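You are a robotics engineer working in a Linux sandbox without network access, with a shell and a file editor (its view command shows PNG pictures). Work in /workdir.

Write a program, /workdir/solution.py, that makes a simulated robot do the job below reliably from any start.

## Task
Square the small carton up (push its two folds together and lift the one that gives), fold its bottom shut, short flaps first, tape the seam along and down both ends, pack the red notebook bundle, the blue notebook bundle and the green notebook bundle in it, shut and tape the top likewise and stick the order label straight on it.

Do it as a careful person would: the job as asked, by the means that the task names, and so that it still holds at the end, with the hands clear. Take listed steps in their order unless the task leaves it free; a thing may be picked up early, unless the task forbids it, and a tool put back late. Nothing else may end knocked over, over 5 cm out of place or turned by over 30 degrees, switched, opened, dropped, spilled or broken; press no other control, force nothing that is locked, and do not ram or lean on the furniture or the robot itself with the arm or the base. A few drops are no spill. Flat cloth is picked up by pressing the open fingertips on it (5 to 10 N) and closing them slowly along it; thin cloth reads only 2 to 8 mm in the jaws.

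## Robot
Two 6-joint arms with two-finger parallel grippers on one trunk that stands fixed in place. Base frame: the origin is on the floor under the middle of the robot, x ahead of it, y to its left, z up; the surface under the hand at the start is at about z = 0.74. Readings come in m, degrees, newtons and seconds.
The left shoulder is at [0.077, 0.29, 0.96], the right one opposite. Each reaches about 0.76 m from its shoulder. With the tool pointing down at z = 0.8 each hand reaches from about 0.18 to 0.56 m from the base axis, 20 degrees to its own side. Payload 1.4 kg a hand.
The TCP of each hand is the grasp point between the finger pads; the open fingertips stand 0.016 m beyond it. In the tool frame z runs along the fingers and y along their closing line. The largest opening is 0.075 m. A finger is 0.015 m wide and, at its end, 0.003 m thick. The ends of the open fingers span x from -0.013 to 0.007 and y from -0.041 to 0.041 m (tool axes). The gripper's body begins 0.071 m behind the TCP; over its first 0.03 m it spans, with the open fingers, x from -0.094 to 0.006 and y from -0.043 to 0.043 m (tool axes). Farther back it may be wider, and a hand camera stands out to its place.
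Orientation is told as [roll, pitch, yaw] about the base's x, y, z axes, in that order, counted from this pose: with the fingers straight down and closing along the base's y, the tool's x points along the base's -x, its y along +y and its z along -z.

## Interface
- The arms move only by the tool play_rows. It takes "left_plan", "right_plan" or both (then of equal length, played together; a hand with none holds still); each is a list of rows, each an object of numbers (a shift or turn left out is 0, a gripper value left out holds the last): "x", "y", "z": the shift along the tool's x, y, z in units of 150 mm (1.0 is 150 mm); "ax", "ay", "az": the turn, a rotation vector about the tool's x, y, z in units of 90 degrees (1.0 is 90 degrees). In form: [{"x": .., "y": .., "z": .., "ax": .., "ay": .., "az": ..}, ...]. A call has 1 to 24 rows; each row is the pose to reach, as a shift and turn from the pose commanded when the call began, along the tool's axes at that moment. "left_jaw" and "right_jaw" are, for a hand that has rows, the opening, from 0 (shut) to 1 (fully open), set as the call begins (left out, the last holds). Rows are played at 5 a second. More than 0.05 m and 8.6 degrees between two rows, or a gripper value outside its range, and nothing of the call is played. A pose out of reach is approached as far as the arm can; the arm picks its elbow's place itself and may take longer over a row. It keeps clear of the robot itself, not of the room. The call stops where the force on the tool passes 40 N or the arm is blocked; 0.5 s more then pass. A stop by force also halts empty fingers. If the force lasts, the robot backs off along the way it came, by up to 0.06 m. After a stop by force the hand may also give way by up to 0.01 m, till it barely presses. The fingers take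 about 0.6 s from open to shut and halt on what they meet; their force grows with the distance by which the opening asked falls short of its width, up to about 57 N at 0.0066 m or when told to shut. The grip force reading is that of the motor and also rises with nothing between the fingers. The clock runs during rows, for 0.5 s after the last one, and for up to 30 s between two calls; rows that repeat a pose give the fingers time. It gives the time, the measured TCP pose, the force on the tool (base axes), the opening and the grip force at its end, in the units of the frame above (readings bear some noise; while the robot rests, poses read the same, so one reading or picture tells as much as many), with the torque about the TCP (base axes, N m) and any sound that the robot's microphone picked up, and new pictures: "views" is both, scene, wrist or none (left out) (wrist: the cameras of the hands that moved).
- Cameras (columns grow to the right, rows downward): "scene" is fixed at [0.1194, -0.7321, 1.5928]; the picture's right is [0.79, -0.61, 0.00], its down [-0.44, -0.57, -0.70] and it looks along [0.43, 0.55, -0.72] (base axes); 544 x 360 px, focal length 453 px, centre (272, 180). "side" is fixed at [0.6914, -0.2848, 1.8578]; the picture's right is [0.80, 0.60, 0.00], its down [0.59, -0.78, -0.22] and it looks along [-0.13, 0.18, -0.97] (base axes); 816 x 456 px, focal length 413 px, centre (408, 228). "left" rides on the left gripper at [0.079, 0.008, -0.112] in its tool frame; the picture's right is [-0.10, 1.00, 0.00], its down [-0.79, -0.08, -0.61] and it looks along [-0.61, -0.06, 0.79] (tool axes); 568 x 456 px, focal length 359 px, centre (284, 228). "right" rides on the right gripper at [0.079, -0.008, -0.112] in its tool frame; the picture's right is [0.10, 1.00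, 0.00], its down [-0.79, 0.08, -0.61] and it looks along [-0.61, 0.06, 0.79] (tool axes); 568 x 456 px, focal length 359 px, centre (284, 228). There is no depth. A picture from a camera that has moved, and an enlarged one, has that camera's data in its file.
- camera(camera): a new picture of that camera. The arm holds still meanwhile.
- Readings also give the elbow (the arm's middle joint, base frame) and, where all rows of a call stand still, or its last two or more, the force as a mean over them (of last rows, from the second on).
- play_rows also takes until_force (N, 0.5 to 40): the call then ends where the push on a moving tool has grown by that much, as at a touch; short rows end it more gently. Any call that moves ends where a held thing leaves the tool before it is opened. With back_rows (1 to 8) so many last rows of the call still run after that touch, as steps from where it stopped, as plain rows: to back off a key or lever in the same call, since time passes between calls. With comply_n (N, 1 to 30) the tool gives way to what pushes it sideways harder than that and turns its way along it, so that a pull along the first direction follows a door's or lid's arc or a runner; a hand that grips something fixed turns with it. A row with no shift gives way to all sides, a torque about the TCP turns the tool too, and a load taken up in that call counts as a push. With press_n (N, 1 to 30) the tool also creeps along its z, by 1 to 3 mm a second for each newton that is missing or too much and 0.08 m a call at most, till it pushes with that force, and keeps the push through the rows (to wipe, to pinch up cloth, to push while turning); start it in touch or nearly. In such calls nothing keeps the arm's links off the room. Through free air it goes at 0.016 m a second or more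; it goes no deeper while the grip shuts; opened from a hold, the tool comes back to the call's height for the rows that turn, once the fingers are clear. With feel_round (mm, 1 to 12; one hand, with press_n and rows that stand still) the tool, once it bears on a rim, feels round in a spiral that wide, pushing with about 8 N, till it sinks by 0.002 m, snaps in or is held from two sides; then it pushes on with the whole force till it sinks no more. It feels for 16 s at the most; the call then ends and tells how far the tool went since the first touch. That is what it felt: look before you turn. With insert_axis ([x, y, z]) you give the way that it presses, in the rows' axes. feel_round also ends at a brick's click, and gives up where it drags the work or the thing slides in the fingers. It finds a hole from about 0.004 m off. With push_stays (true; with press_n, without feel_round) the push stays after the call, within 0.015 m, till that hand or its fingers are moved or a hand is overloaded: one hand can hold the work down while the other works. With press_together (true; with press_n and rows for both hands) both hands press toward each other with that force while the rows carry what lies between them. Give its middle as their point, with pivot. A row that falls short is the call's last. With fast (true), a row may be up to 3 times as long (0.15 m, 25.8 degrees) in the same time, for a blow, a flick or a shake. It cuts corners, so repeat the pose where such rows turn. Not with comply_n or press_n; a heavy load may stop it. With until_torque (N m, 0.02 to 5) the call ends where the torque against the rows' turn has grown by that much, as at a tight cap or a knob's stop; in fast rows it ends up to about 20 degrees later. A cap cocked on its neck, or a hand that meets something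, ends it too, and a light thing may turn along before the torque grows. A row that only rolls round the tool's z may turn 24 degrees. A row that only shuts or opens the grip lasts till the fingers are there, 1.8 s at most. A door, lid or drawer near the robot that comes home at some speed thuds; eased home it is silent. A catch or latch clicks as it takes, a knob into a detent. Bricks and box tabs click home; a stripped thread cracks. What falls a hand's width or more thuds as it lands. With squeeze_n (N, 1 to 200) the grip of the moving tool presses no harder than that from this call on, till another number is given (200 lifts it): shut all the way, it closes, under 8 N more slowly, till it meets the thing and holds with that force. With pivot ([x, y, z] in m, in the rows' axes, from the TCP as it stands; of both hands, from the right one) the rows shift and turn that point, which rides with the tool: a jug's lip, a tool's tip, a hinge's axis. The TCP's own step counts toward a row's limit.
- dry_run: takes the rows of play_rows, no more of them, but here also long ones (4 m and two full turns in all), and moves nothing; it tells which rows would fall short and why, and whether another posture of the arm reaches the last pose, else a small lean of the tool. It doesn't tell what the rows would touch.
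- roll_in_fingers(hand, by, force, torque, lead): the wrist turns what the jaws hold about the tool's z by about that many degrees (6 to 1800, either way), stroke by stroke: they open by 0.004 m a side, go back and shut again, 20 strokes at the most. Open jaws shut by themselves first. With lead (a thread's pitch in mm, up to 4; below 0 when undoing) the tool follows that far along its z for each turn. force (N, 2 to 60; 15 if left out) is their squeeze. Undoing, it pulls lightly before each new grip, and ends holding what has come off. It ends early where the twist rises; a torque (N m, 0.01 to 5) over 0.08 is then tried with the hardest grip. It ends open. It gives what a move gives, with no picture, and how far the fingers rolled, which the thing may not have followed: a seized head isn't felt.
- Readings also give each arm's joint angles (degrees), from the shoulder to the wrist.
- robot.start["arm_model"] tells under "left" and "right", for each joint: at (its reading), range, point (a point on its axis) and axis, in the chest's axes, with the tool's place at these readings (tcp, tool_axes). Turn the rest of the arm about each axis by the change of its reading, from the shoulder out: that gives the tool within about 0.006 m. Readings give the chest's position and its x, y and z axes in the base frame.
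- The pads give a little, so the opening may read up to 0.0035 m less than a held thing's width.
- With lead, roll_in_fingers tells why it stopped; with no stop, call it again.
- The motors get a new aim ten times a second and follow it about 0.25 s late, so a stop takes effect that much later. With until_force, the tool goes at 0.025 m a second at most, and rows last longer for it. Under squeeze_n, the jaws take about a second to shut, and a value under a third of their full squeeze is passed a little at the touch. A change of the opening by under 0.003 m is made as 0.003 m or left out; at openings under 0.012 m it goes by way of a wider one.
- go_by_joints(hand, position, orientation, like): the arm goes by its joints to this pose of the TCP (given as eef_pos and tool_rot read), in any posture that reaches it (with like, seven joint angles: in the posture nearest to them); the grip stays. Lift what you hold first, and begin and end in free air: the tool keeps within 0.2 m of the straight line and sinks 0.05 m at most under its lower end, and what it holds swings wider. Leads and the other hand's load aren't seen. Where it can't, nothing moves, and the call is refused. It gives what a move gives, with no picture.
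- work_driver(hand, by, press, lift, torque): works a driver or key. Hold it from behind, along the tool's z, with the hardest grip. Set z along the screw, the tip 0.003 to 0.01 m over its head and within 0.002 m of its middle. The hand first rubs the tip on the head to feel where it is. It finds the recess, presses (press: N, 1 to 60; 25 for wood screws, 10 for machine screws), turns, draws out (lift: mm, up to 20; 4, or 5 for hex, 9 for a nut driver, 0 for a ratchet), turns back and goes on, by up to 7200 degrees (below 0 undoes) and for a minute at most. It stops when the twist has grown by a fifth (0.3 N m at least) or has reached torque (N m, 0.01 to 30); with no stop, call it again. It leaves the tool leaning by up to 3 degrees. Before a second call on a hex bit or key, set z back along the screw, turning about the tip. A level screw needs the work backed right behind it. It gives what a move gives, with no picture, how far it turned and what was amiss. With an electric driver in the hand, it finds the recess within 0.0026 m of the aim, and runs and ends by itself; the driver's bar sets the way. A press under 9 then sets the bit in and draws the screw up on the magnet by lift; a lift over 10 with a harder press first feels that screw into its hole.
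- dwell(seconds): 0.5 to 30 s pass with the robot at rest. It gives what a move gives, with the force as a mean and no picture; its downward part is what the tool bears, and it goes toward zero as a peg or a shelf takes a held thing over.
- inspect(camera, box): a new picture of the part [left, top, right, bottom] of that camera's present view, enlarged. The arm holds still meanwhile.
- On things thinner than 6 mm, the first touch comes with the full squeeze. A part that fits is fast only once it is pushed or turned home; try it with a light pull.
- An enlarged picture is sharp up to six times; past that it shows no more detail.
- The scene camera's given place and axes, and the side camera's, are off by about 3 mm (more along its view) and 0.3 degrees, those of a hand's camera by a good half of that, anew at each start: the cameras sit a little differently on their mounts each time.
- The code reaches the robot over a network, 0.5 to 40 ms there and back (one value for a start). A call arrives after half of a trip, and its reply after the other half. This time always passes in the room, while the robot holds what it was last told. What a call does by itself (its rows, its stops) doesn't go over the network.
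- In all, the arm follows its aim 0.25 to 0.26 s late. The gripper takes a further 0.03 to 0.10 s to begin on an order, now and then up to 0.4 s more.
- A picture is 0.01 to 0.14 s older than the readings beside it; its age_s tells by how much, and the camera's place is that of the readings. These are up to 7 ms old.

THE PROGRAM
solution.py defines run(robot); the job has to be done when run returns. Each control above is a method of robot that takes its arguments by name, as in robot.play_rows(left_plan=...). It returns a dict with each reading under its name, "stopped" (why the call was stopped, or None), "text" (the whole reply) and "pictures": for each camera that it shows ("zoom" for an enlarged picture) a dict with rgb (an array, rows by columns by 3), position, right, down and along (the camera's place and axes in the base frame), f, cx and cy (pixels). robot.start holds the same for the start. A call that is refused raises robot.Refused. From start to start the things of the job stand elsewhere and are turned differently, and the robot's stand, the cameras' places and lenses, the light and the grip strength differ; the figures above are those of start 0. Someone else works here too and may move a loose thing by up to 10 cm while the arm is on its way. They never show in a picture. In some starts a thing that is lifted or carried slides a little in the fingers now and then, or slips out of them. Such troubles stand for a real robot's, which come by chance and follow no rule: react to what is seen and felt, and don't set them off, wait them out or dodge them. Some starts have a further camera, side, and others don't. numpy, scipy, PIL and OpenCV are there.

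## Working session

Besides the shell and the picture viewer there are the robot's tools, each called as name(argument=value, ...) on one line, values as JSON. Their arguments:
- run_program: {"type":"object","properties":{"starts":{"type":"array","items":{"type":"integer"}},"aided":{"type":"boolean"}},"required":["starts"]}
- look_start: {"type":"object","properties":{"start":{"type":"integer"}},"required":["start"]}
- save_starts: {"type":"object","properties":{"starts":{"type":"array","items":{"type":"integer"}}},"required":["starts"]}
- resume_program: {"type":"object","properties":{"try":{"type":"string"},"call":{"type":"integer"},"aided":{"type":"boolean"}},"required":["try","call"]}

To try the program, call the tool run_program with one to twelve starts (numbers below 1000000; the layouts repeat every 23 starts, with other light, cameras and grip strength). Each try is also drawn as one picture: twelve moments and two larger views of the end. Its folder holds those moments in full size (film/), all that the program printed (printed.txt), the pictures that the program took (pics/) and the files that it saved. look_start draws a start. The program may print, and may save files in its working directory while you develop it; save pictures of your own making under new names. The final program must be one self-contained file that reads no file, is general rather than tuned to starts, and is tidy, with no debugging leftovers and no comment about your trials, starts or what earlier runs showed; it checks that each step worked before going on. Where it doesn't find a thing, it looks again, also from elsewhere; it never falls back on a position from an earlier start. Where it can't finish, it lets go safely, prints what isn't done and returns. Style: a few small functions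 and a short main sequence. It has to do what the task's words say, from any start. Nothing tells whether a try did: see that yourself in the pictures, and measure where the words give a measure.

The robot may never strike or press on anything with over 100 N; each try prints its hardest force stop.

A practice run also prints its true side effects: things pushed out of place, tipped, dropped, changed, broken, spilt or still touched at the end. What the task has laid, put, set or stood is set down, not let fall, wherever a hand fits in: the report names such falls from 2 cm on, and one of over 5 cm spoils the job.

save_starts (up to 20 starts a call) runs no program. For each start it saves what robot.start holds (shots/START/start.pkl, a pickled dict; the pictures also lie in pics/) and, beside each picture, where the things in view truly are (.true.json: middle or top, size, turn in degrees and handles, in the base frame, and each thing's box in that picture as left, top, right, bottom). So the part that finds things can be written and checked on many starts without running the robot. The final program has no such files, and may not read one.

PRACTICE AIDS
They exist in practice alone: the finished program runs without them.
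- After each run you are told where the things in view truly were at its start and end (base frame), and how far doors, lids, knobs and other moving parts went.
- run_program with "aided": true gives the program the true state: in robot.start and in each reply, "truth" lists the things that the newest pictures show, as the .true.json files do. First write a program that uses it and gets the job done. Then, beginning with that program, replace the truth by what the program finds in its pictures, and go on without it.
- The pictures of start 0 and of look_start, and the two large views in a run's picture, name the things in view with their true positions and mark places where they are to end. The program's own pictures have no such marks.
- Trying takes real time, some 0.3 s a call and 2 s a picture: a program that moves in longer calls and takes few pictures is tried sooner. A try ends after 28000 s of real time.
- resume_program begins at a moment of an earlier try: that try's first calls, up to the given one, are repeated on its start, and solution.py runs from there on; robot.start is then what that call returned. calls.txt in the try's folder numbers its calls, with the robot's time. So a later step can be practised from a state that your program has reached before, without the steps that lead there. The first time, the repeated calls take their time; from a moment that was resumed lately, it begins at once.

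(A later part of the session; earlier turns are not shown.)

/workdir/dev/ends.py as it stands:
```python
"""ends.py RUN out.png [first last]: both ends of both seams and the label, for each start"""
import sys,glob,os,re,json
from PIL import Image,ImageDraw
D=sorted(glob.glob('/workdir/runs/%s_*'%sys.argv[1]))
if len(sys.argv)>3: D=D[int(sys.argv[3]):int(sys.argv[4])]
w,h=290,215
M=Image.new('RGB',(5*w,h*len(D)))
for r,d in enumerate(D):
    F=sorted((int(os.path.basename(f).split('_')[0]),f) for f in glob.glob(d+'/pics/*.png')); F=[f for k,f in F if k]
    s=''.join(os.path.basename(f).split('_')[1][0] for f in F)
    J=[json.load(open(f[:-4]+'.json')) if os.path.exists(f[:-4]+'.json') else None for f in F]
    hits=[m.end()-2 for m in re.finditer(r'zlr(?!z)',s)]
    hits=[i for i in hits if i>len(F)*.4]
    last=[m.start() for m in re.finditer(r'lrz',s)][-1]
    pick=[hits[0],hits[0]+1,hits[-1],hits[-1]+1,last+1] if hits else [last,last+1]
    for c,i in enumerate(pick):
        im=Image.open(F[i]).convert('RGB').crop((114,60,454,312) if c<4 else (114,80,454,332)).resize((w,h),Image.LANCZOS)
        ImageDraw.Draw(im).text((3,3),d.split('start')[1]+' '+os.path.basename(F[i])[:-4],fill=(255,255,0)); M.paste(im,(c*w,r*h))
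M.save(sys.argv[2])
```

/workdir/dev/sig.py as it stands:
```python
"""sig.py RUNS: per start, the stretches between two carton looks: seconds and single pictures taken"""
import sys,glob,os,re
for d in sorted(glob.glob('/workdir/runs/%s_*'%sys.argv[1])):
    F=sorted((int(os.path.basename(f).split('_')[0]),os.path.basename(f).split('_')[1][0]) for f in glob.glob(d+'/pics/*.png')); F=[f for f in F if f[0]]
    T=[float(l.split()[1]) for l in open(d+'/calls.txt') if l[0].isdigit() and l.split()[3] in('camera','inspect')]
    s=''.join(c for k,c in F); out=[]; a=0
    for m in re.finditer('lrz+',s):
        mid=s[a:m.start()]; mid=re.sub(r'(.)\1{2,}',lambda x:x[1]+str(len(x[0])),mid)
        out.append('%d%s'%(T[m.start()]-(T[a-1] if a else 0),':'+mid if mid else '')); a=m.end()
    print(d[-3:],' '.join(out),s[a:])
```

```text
truly, at the end (base frame, m): small carton middle [0.495, -0.223, 0.797], turned -78.0 degrees; notebook bundle middle [0.425, -0.291, 0.793], turned 101.0 degrees; small carton inside top [0.415, -0.24, 0.748], turned -78.0 degrees; notebook bundle middle [0.409, -0.238, 0.79], turned -76.0 degrees; notebook bundle middle [0.401, -0.186, 0.793], turned 102.0 degrees; order label middle [0.44, -0.236, 0.855], turned -169.0 degrees; small carton right top flap middle [0.429, -0.312, 0.849], turned to 89.9 degrees (shut 90.0, open 0.0); small carton back top flap middle [0.375, -0.253, 0.853], turned to 90.2 degrees (shut 90.0, open 0.0); small carton right wall middle [0.439, -0.351, 0.797], turned to 88.3 degrees (shut 90.0, open 0.0); small carton back wall middle [0.336, -0.261, 0.797], turned to 91.7 degrees (shut 90.0, open 0.0); small carton front top flap middle [0.455, -0.231, 0.853], turned to 90.2 degrees (shut 90.0, open 0.0); red tape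 gun middle [0.466, -0.564, 0.769], turned 11.0 degrees; small carton left top flap middle [0.401, -0.172, 0.849], turned to 89.9 degrees (shut 90.0, open 0.0); small carton back bottom flap middle [0.375, -0.253, 0.742], turned to 90.0 degrees (shut 90.0, open 0.0); small carton front bottom flap middle [0.455, -0.231, 0.742], turned to 90.0 degrees (shut 90.0, open 0.0); small carton left wall middle [0.392, -0.133, 0.797], turned to 88.3 degrees (shut 90.0, open 0.0)
truly, parts that move: small carton left bottom flap turns from 90 (shut) to 0 (open) degrees: 0 at the start, -0.2 to 115.8 on the way, 89.7 at the end; small carton front bottom flap turns from 90 (shut) to 0 (open) degrees: 0 at the start, 0 to 90.3 on the way, 90 at the end; small carton left wall turns from 90 (shut) to 0 (open) degrees: 2 at the start, 2 to 135 on the way, 88.3 at the end; small carton back bottom flap turns from 90 (shut) to 0 (open) degrees: 0 at the start, 0 to 90.3 on the way, 90 at the end; small carton back wall turns from 90 (shut) to 0 (open) degrees: 178 at the start, 45 to 178 on the way, 91.7 at the end; small carton left top flap turns from 90 (shut) to 0 (open) degrees: 0 at the start, -1.5 to 95.7 on the way, 89.9 at the end; small carton front top flap turns from 90 (shut) to 0 (open) degrees: 0 at the start, -0.4 to 90.3 on the way, 90.2 at the end; small carton back top flap turns from 90 (shut) to 0 (open) degrees: 0 at the start, -4.6 to 90.3 on the way, 90.2 at the end
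The carton is packed, taped and labelled.

start 509: the program ran to its end; ended at 1111 s after 749 calls; force stops 0; side effects: none; picture: runs/114_start509/film.png
truly, at the start (base frame, m): small carton middle [0.455, -0.178, 0.742], turned -93.0 degrees; notebook bundle middle [0.375, 0.051, 0.786], turned -70.0 degrees; small carton inside top [0.406, -0.175, 0.823], turned -93.0 degrees; notebook bundle middle [0.306, 0.208, 0.786], turned 155.0 degrees; notebook bundle middle [0.445, 0.23, 0.786], turned -161.0 degrees; order label middle [0.584, 0.155, 0.815], turned -55.0 degrees; small carton left bottom flap middle [0.365, -0.143, 0.748], turned to 0.0 degrees (shut 90.0, open 0.0); small carton front bottom flap middle [0.359, -0.173, 0.742], turned to 0.0 degrees (shut 90.0, open 0.0); small carton left wall middle [0.457, -0.147, 0.748], turned to 2.0 degrees (shut 90.0, open 0.0); small carton back bottom flap middle [0.352, -0.333, 0.751], turned to 0.0 degrees (shut 90.0, open 0.0); small carton back wall middle [0.448, -0.337, 0.751], turned to 178.0 degrees (shut 90.0, open 0.0); small carton left top flap middle [0.549, -0.152, 0.748], turned to 0.0 degrees (shut 90.0, open 0.0); small carton front top flap middle [0.552, -0.182, 0.742], turned to 0.0 degrees (shut 90.0, open 0.0); label feeder middle [0.605, 0.17, 0.777], turned -55.0 degrees; small carton back top flap middle [0.545, -0.342, 0.751], turned to 0.0 degrees (shut 90.0, open 0.0)
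truly, at the end (base frame, m): small carton middle [0.493, -0.22, 0.797], turned -79.0 degrees; notebook bundle middle [0.42, -0.293, 0.793], turned -80.0 degrees; small carton inside top [0.413, -0.236, 0.748], turned -79.0 degrees; notebook bundle middle [0.409, -0.24, 0.79], turned 103.0 degrees; notebook bundle middle [0.397, -0.187, 0.793], turned -80.0 degrees; order label middle [0.448, -0.232, 0.855], turned -170.0 degrees; small carton right top flap middle [0.427, -0.308, 0.849], turned to 89.9 degrees (shut 90.0, open 0.0); small carton back top flap middle [0.374, -0.249, 0.853], turned to 90.2 degrees (shut 90.0, open 0.0); small carton right wall middle [0.436, -0.348, 0.797], turned to 88.4 degrees (shut 90.0, open 0.0); small carton back wall middle [0.334, -0.257, 0.797], turned to 91.6 degrees (shut 90.0, open 0.0); small carton front top flap middle [0.453, -0.228, 0.853], turned to 90.2 degrees (shut 90.0, open 0.0); red tape gun middle [0.48, -0.545, 0.769], turned 13.0 degrees; small carton left top flap middle [0.4, -0.168, 0.849], turned to 89.9 degrees (shut 90.0, open 0.0); small carton back bottom flap middle [0.374, -0.249, 0.742], turned to 90.0 degrees (shut 90.0, open 0.0); label feeder middle [0.605, 0.17, 0.777], turned -55.0 degrees; small carton front bottom flap middle [0.453, -0.228, 0.742], turned to 90.0 degrees (shut 90.0, open 0.0)
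truly, parts that move: small carton left bottom flap turns from 90 (shut) to 0 (open) degrees: 0 at the start, 0 to 115.2 on the way, 89.7 at the end; small carton front bottom flap turns from 90 (shut) to 0 (open) degrees: 0 at the start, -1.5 to 90.3 on the way, 90 at the end; small carton left wall turns from 90 (shut) to 0 (open) degrees: 2 at the start, 2 to 135 on the way, 88.4 at the end; small carton back bottom flap turns from 90 (shut) to 0 (open) degrees: 0 at the start, -1.5 to 90.3 on the way, 90 at the end; small carton back wall turns from 90 (shut) to 0 (open) degrees: 178 at the start, 45 to 178 on the way, 91.6 at the end; small carton left top flap turns from 90 (shut) to 0 (open) degrees: 0 at the start, -0.5 to 95.5 on the way, 89.9 at the end; small carton front top flap turns from 90 (shut) to 0 (open) degrees: 0 at the start, -0.8 to 90.3 on the way, 90.2 at the end; small carton back top flap turns from 90 (shut) to 0 (open) degrees: 0 at the start, -4.3 to 90.3 on the way, 90.2 at the end
The carton is packed, taped and labelled.
```

```bash
cd /workdir && cmp solution.py dev/final_109.py && echo final && python3 dev/sig.py 114 && sed -e 's/crop((114,60,454,312) if c<4/crop((114+114*(c==3),60-40*(c==3),454+114*(c==3),312-40*(c==3)) if c<4/' dev/ends.py > /tmp/ends.py && python3 /tmp/ends.py 114 /tmp/e.png 0 5 && python3 /tmp/ends.py 114 /tmp/f.png 5 10
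```

```text
final
500 131:r10zzl14rrl4 23 26:r3 41 28 26 54 25 113:rlrlr 25 29:lr 25 24 113:l9 54 23 108:rlrlr 28 93:lrl3 rrr
501 127:r10zzl14rrllr3 19 4:r 41 28 24 54 22 113:rlrlr 25 30:lr 29 30 113:l9 54 23 112:rlrlr 29 88:lrl3 rrr
502 137:r10zzl14r3llr3 22 4:r 40 26 24 52 21 111:rlrlr 24 28:lr 27 25 130:l11 54 23 111:rlrlr 27 85:lrl3 rrr
503 126:r10zzl14rllr3 20 4:r 42 28 25 57 23 111:rlrlr 25 28:lr 27 25 130:l9 55 25 106:rlrlr 28 88:lrl3 rrr
504 136:r10zzl14r3llr3 21 4:r 42 28 26 52 23 112:rlrlr 25 29:lr 26 27 127:l9 55 27 108:rlrlr 28 85:lrl3 rrr
505 156:r10zzl15rrl6 21 28:r3 40 21 27 27 55 23 110:rlrlr 27 28:lr 28 23 127:l11 59 27 109:rlrlr 28 83:lrl3 rrr
506 139:r10zzl14r3llr3 22 4:r 41 29 25 54 22 113:rlrlr 26 30:lr 27 24 126:l9 57 25 107:rlrlr 27 84:lrl3 rrr
507 155:r10zzl14rl4r3 22 4:r 40 22 25 25 57 24 111:rlrlr 25 28:lr 29 24 113:l9 55 25 112:rlrlr 26 86:lrl3 rrr
508 152:r10zzl14rl4r3 20 4:r 41 27 25 53 21 110:rlrlr 25 28:lr 29 25 119:l9 54 23 110:rlrlr 28 87:lrl3 rrr
509 108:r10zzl14r3ll 19 27:r3 40 22 26 2 25 54 26 109:rlrlr 28 30:lr 27 25 126:l9 58 25 111:rlrlr 29 86:lrl3 rrr
```

View /tmp/e.png

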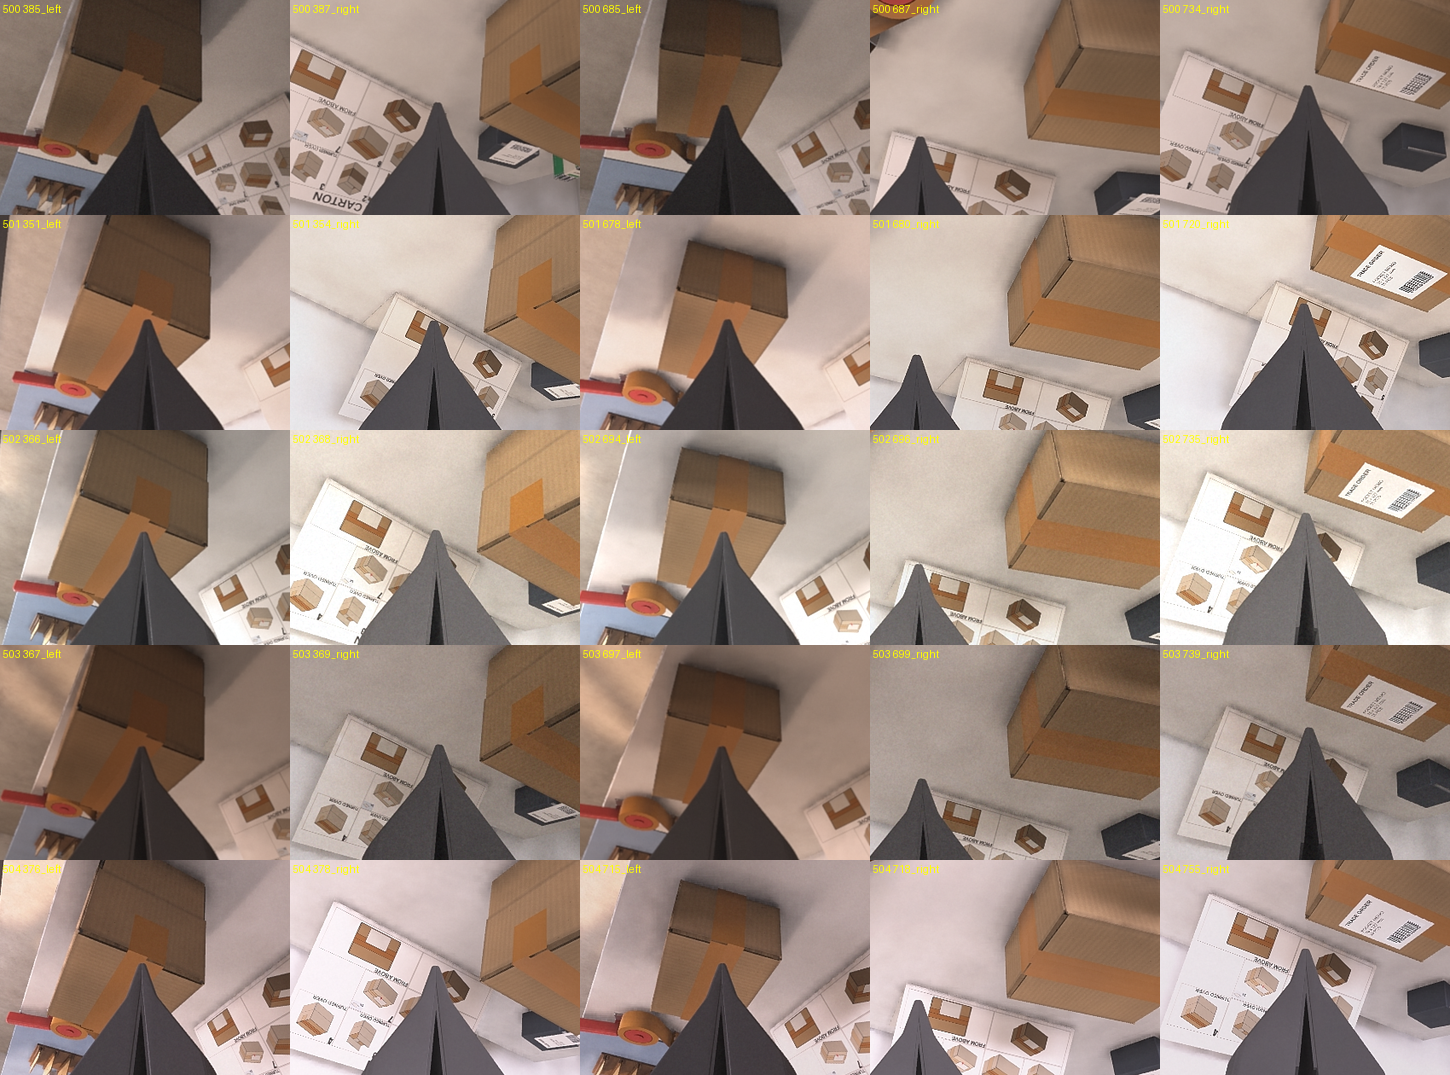

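View /tmp/f.png

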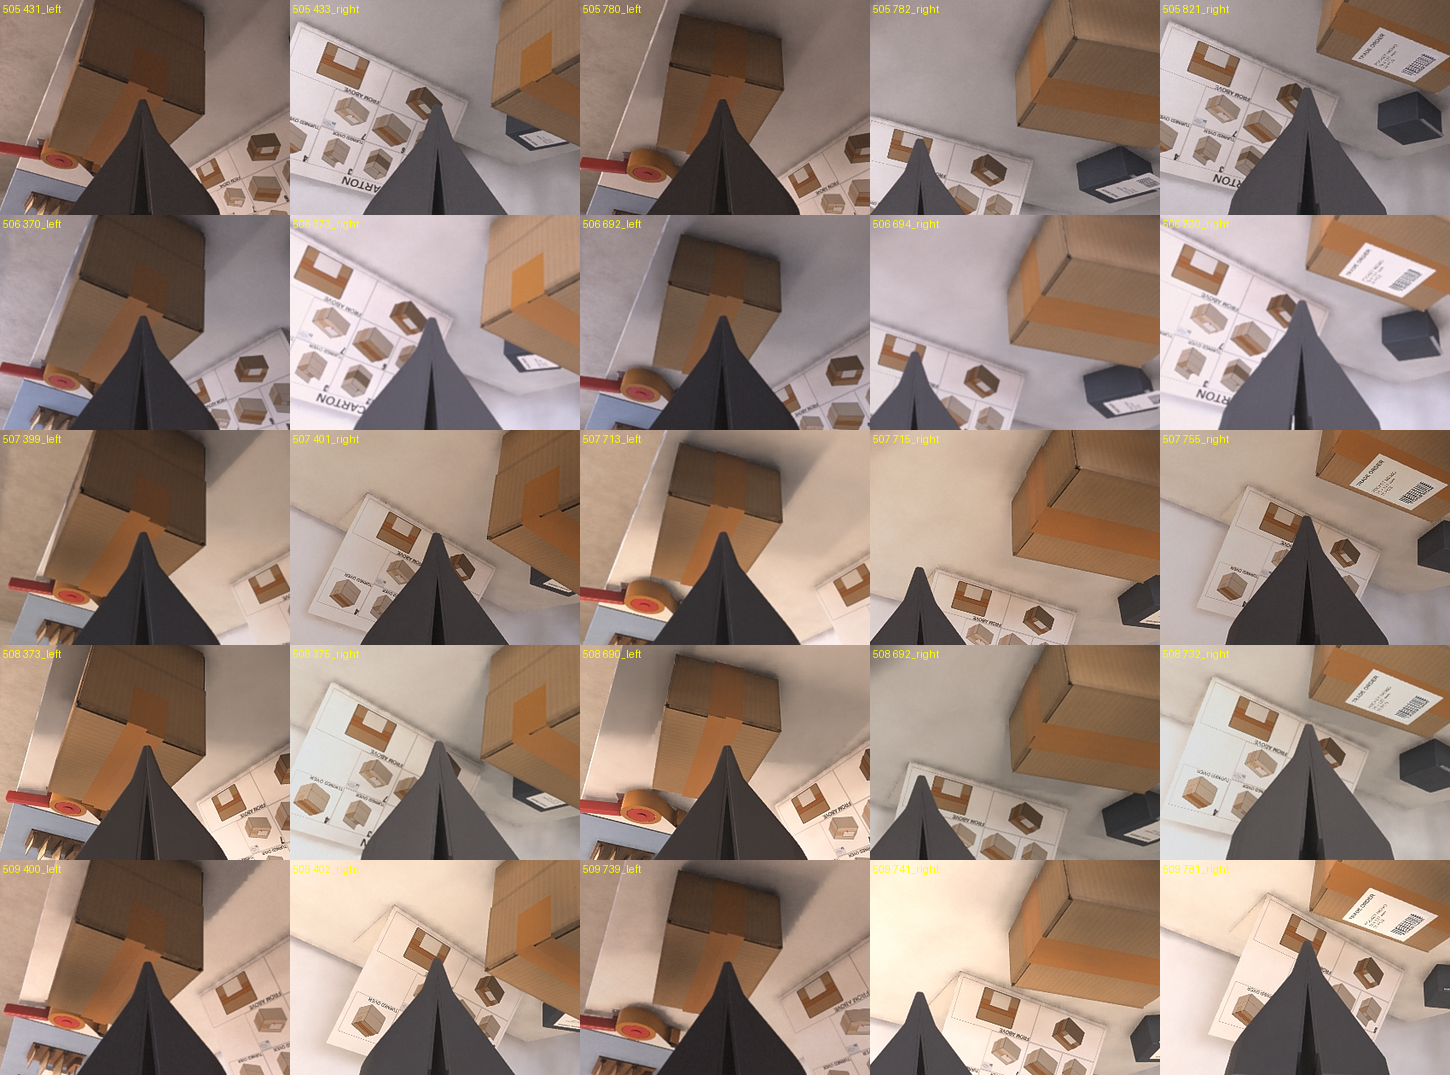

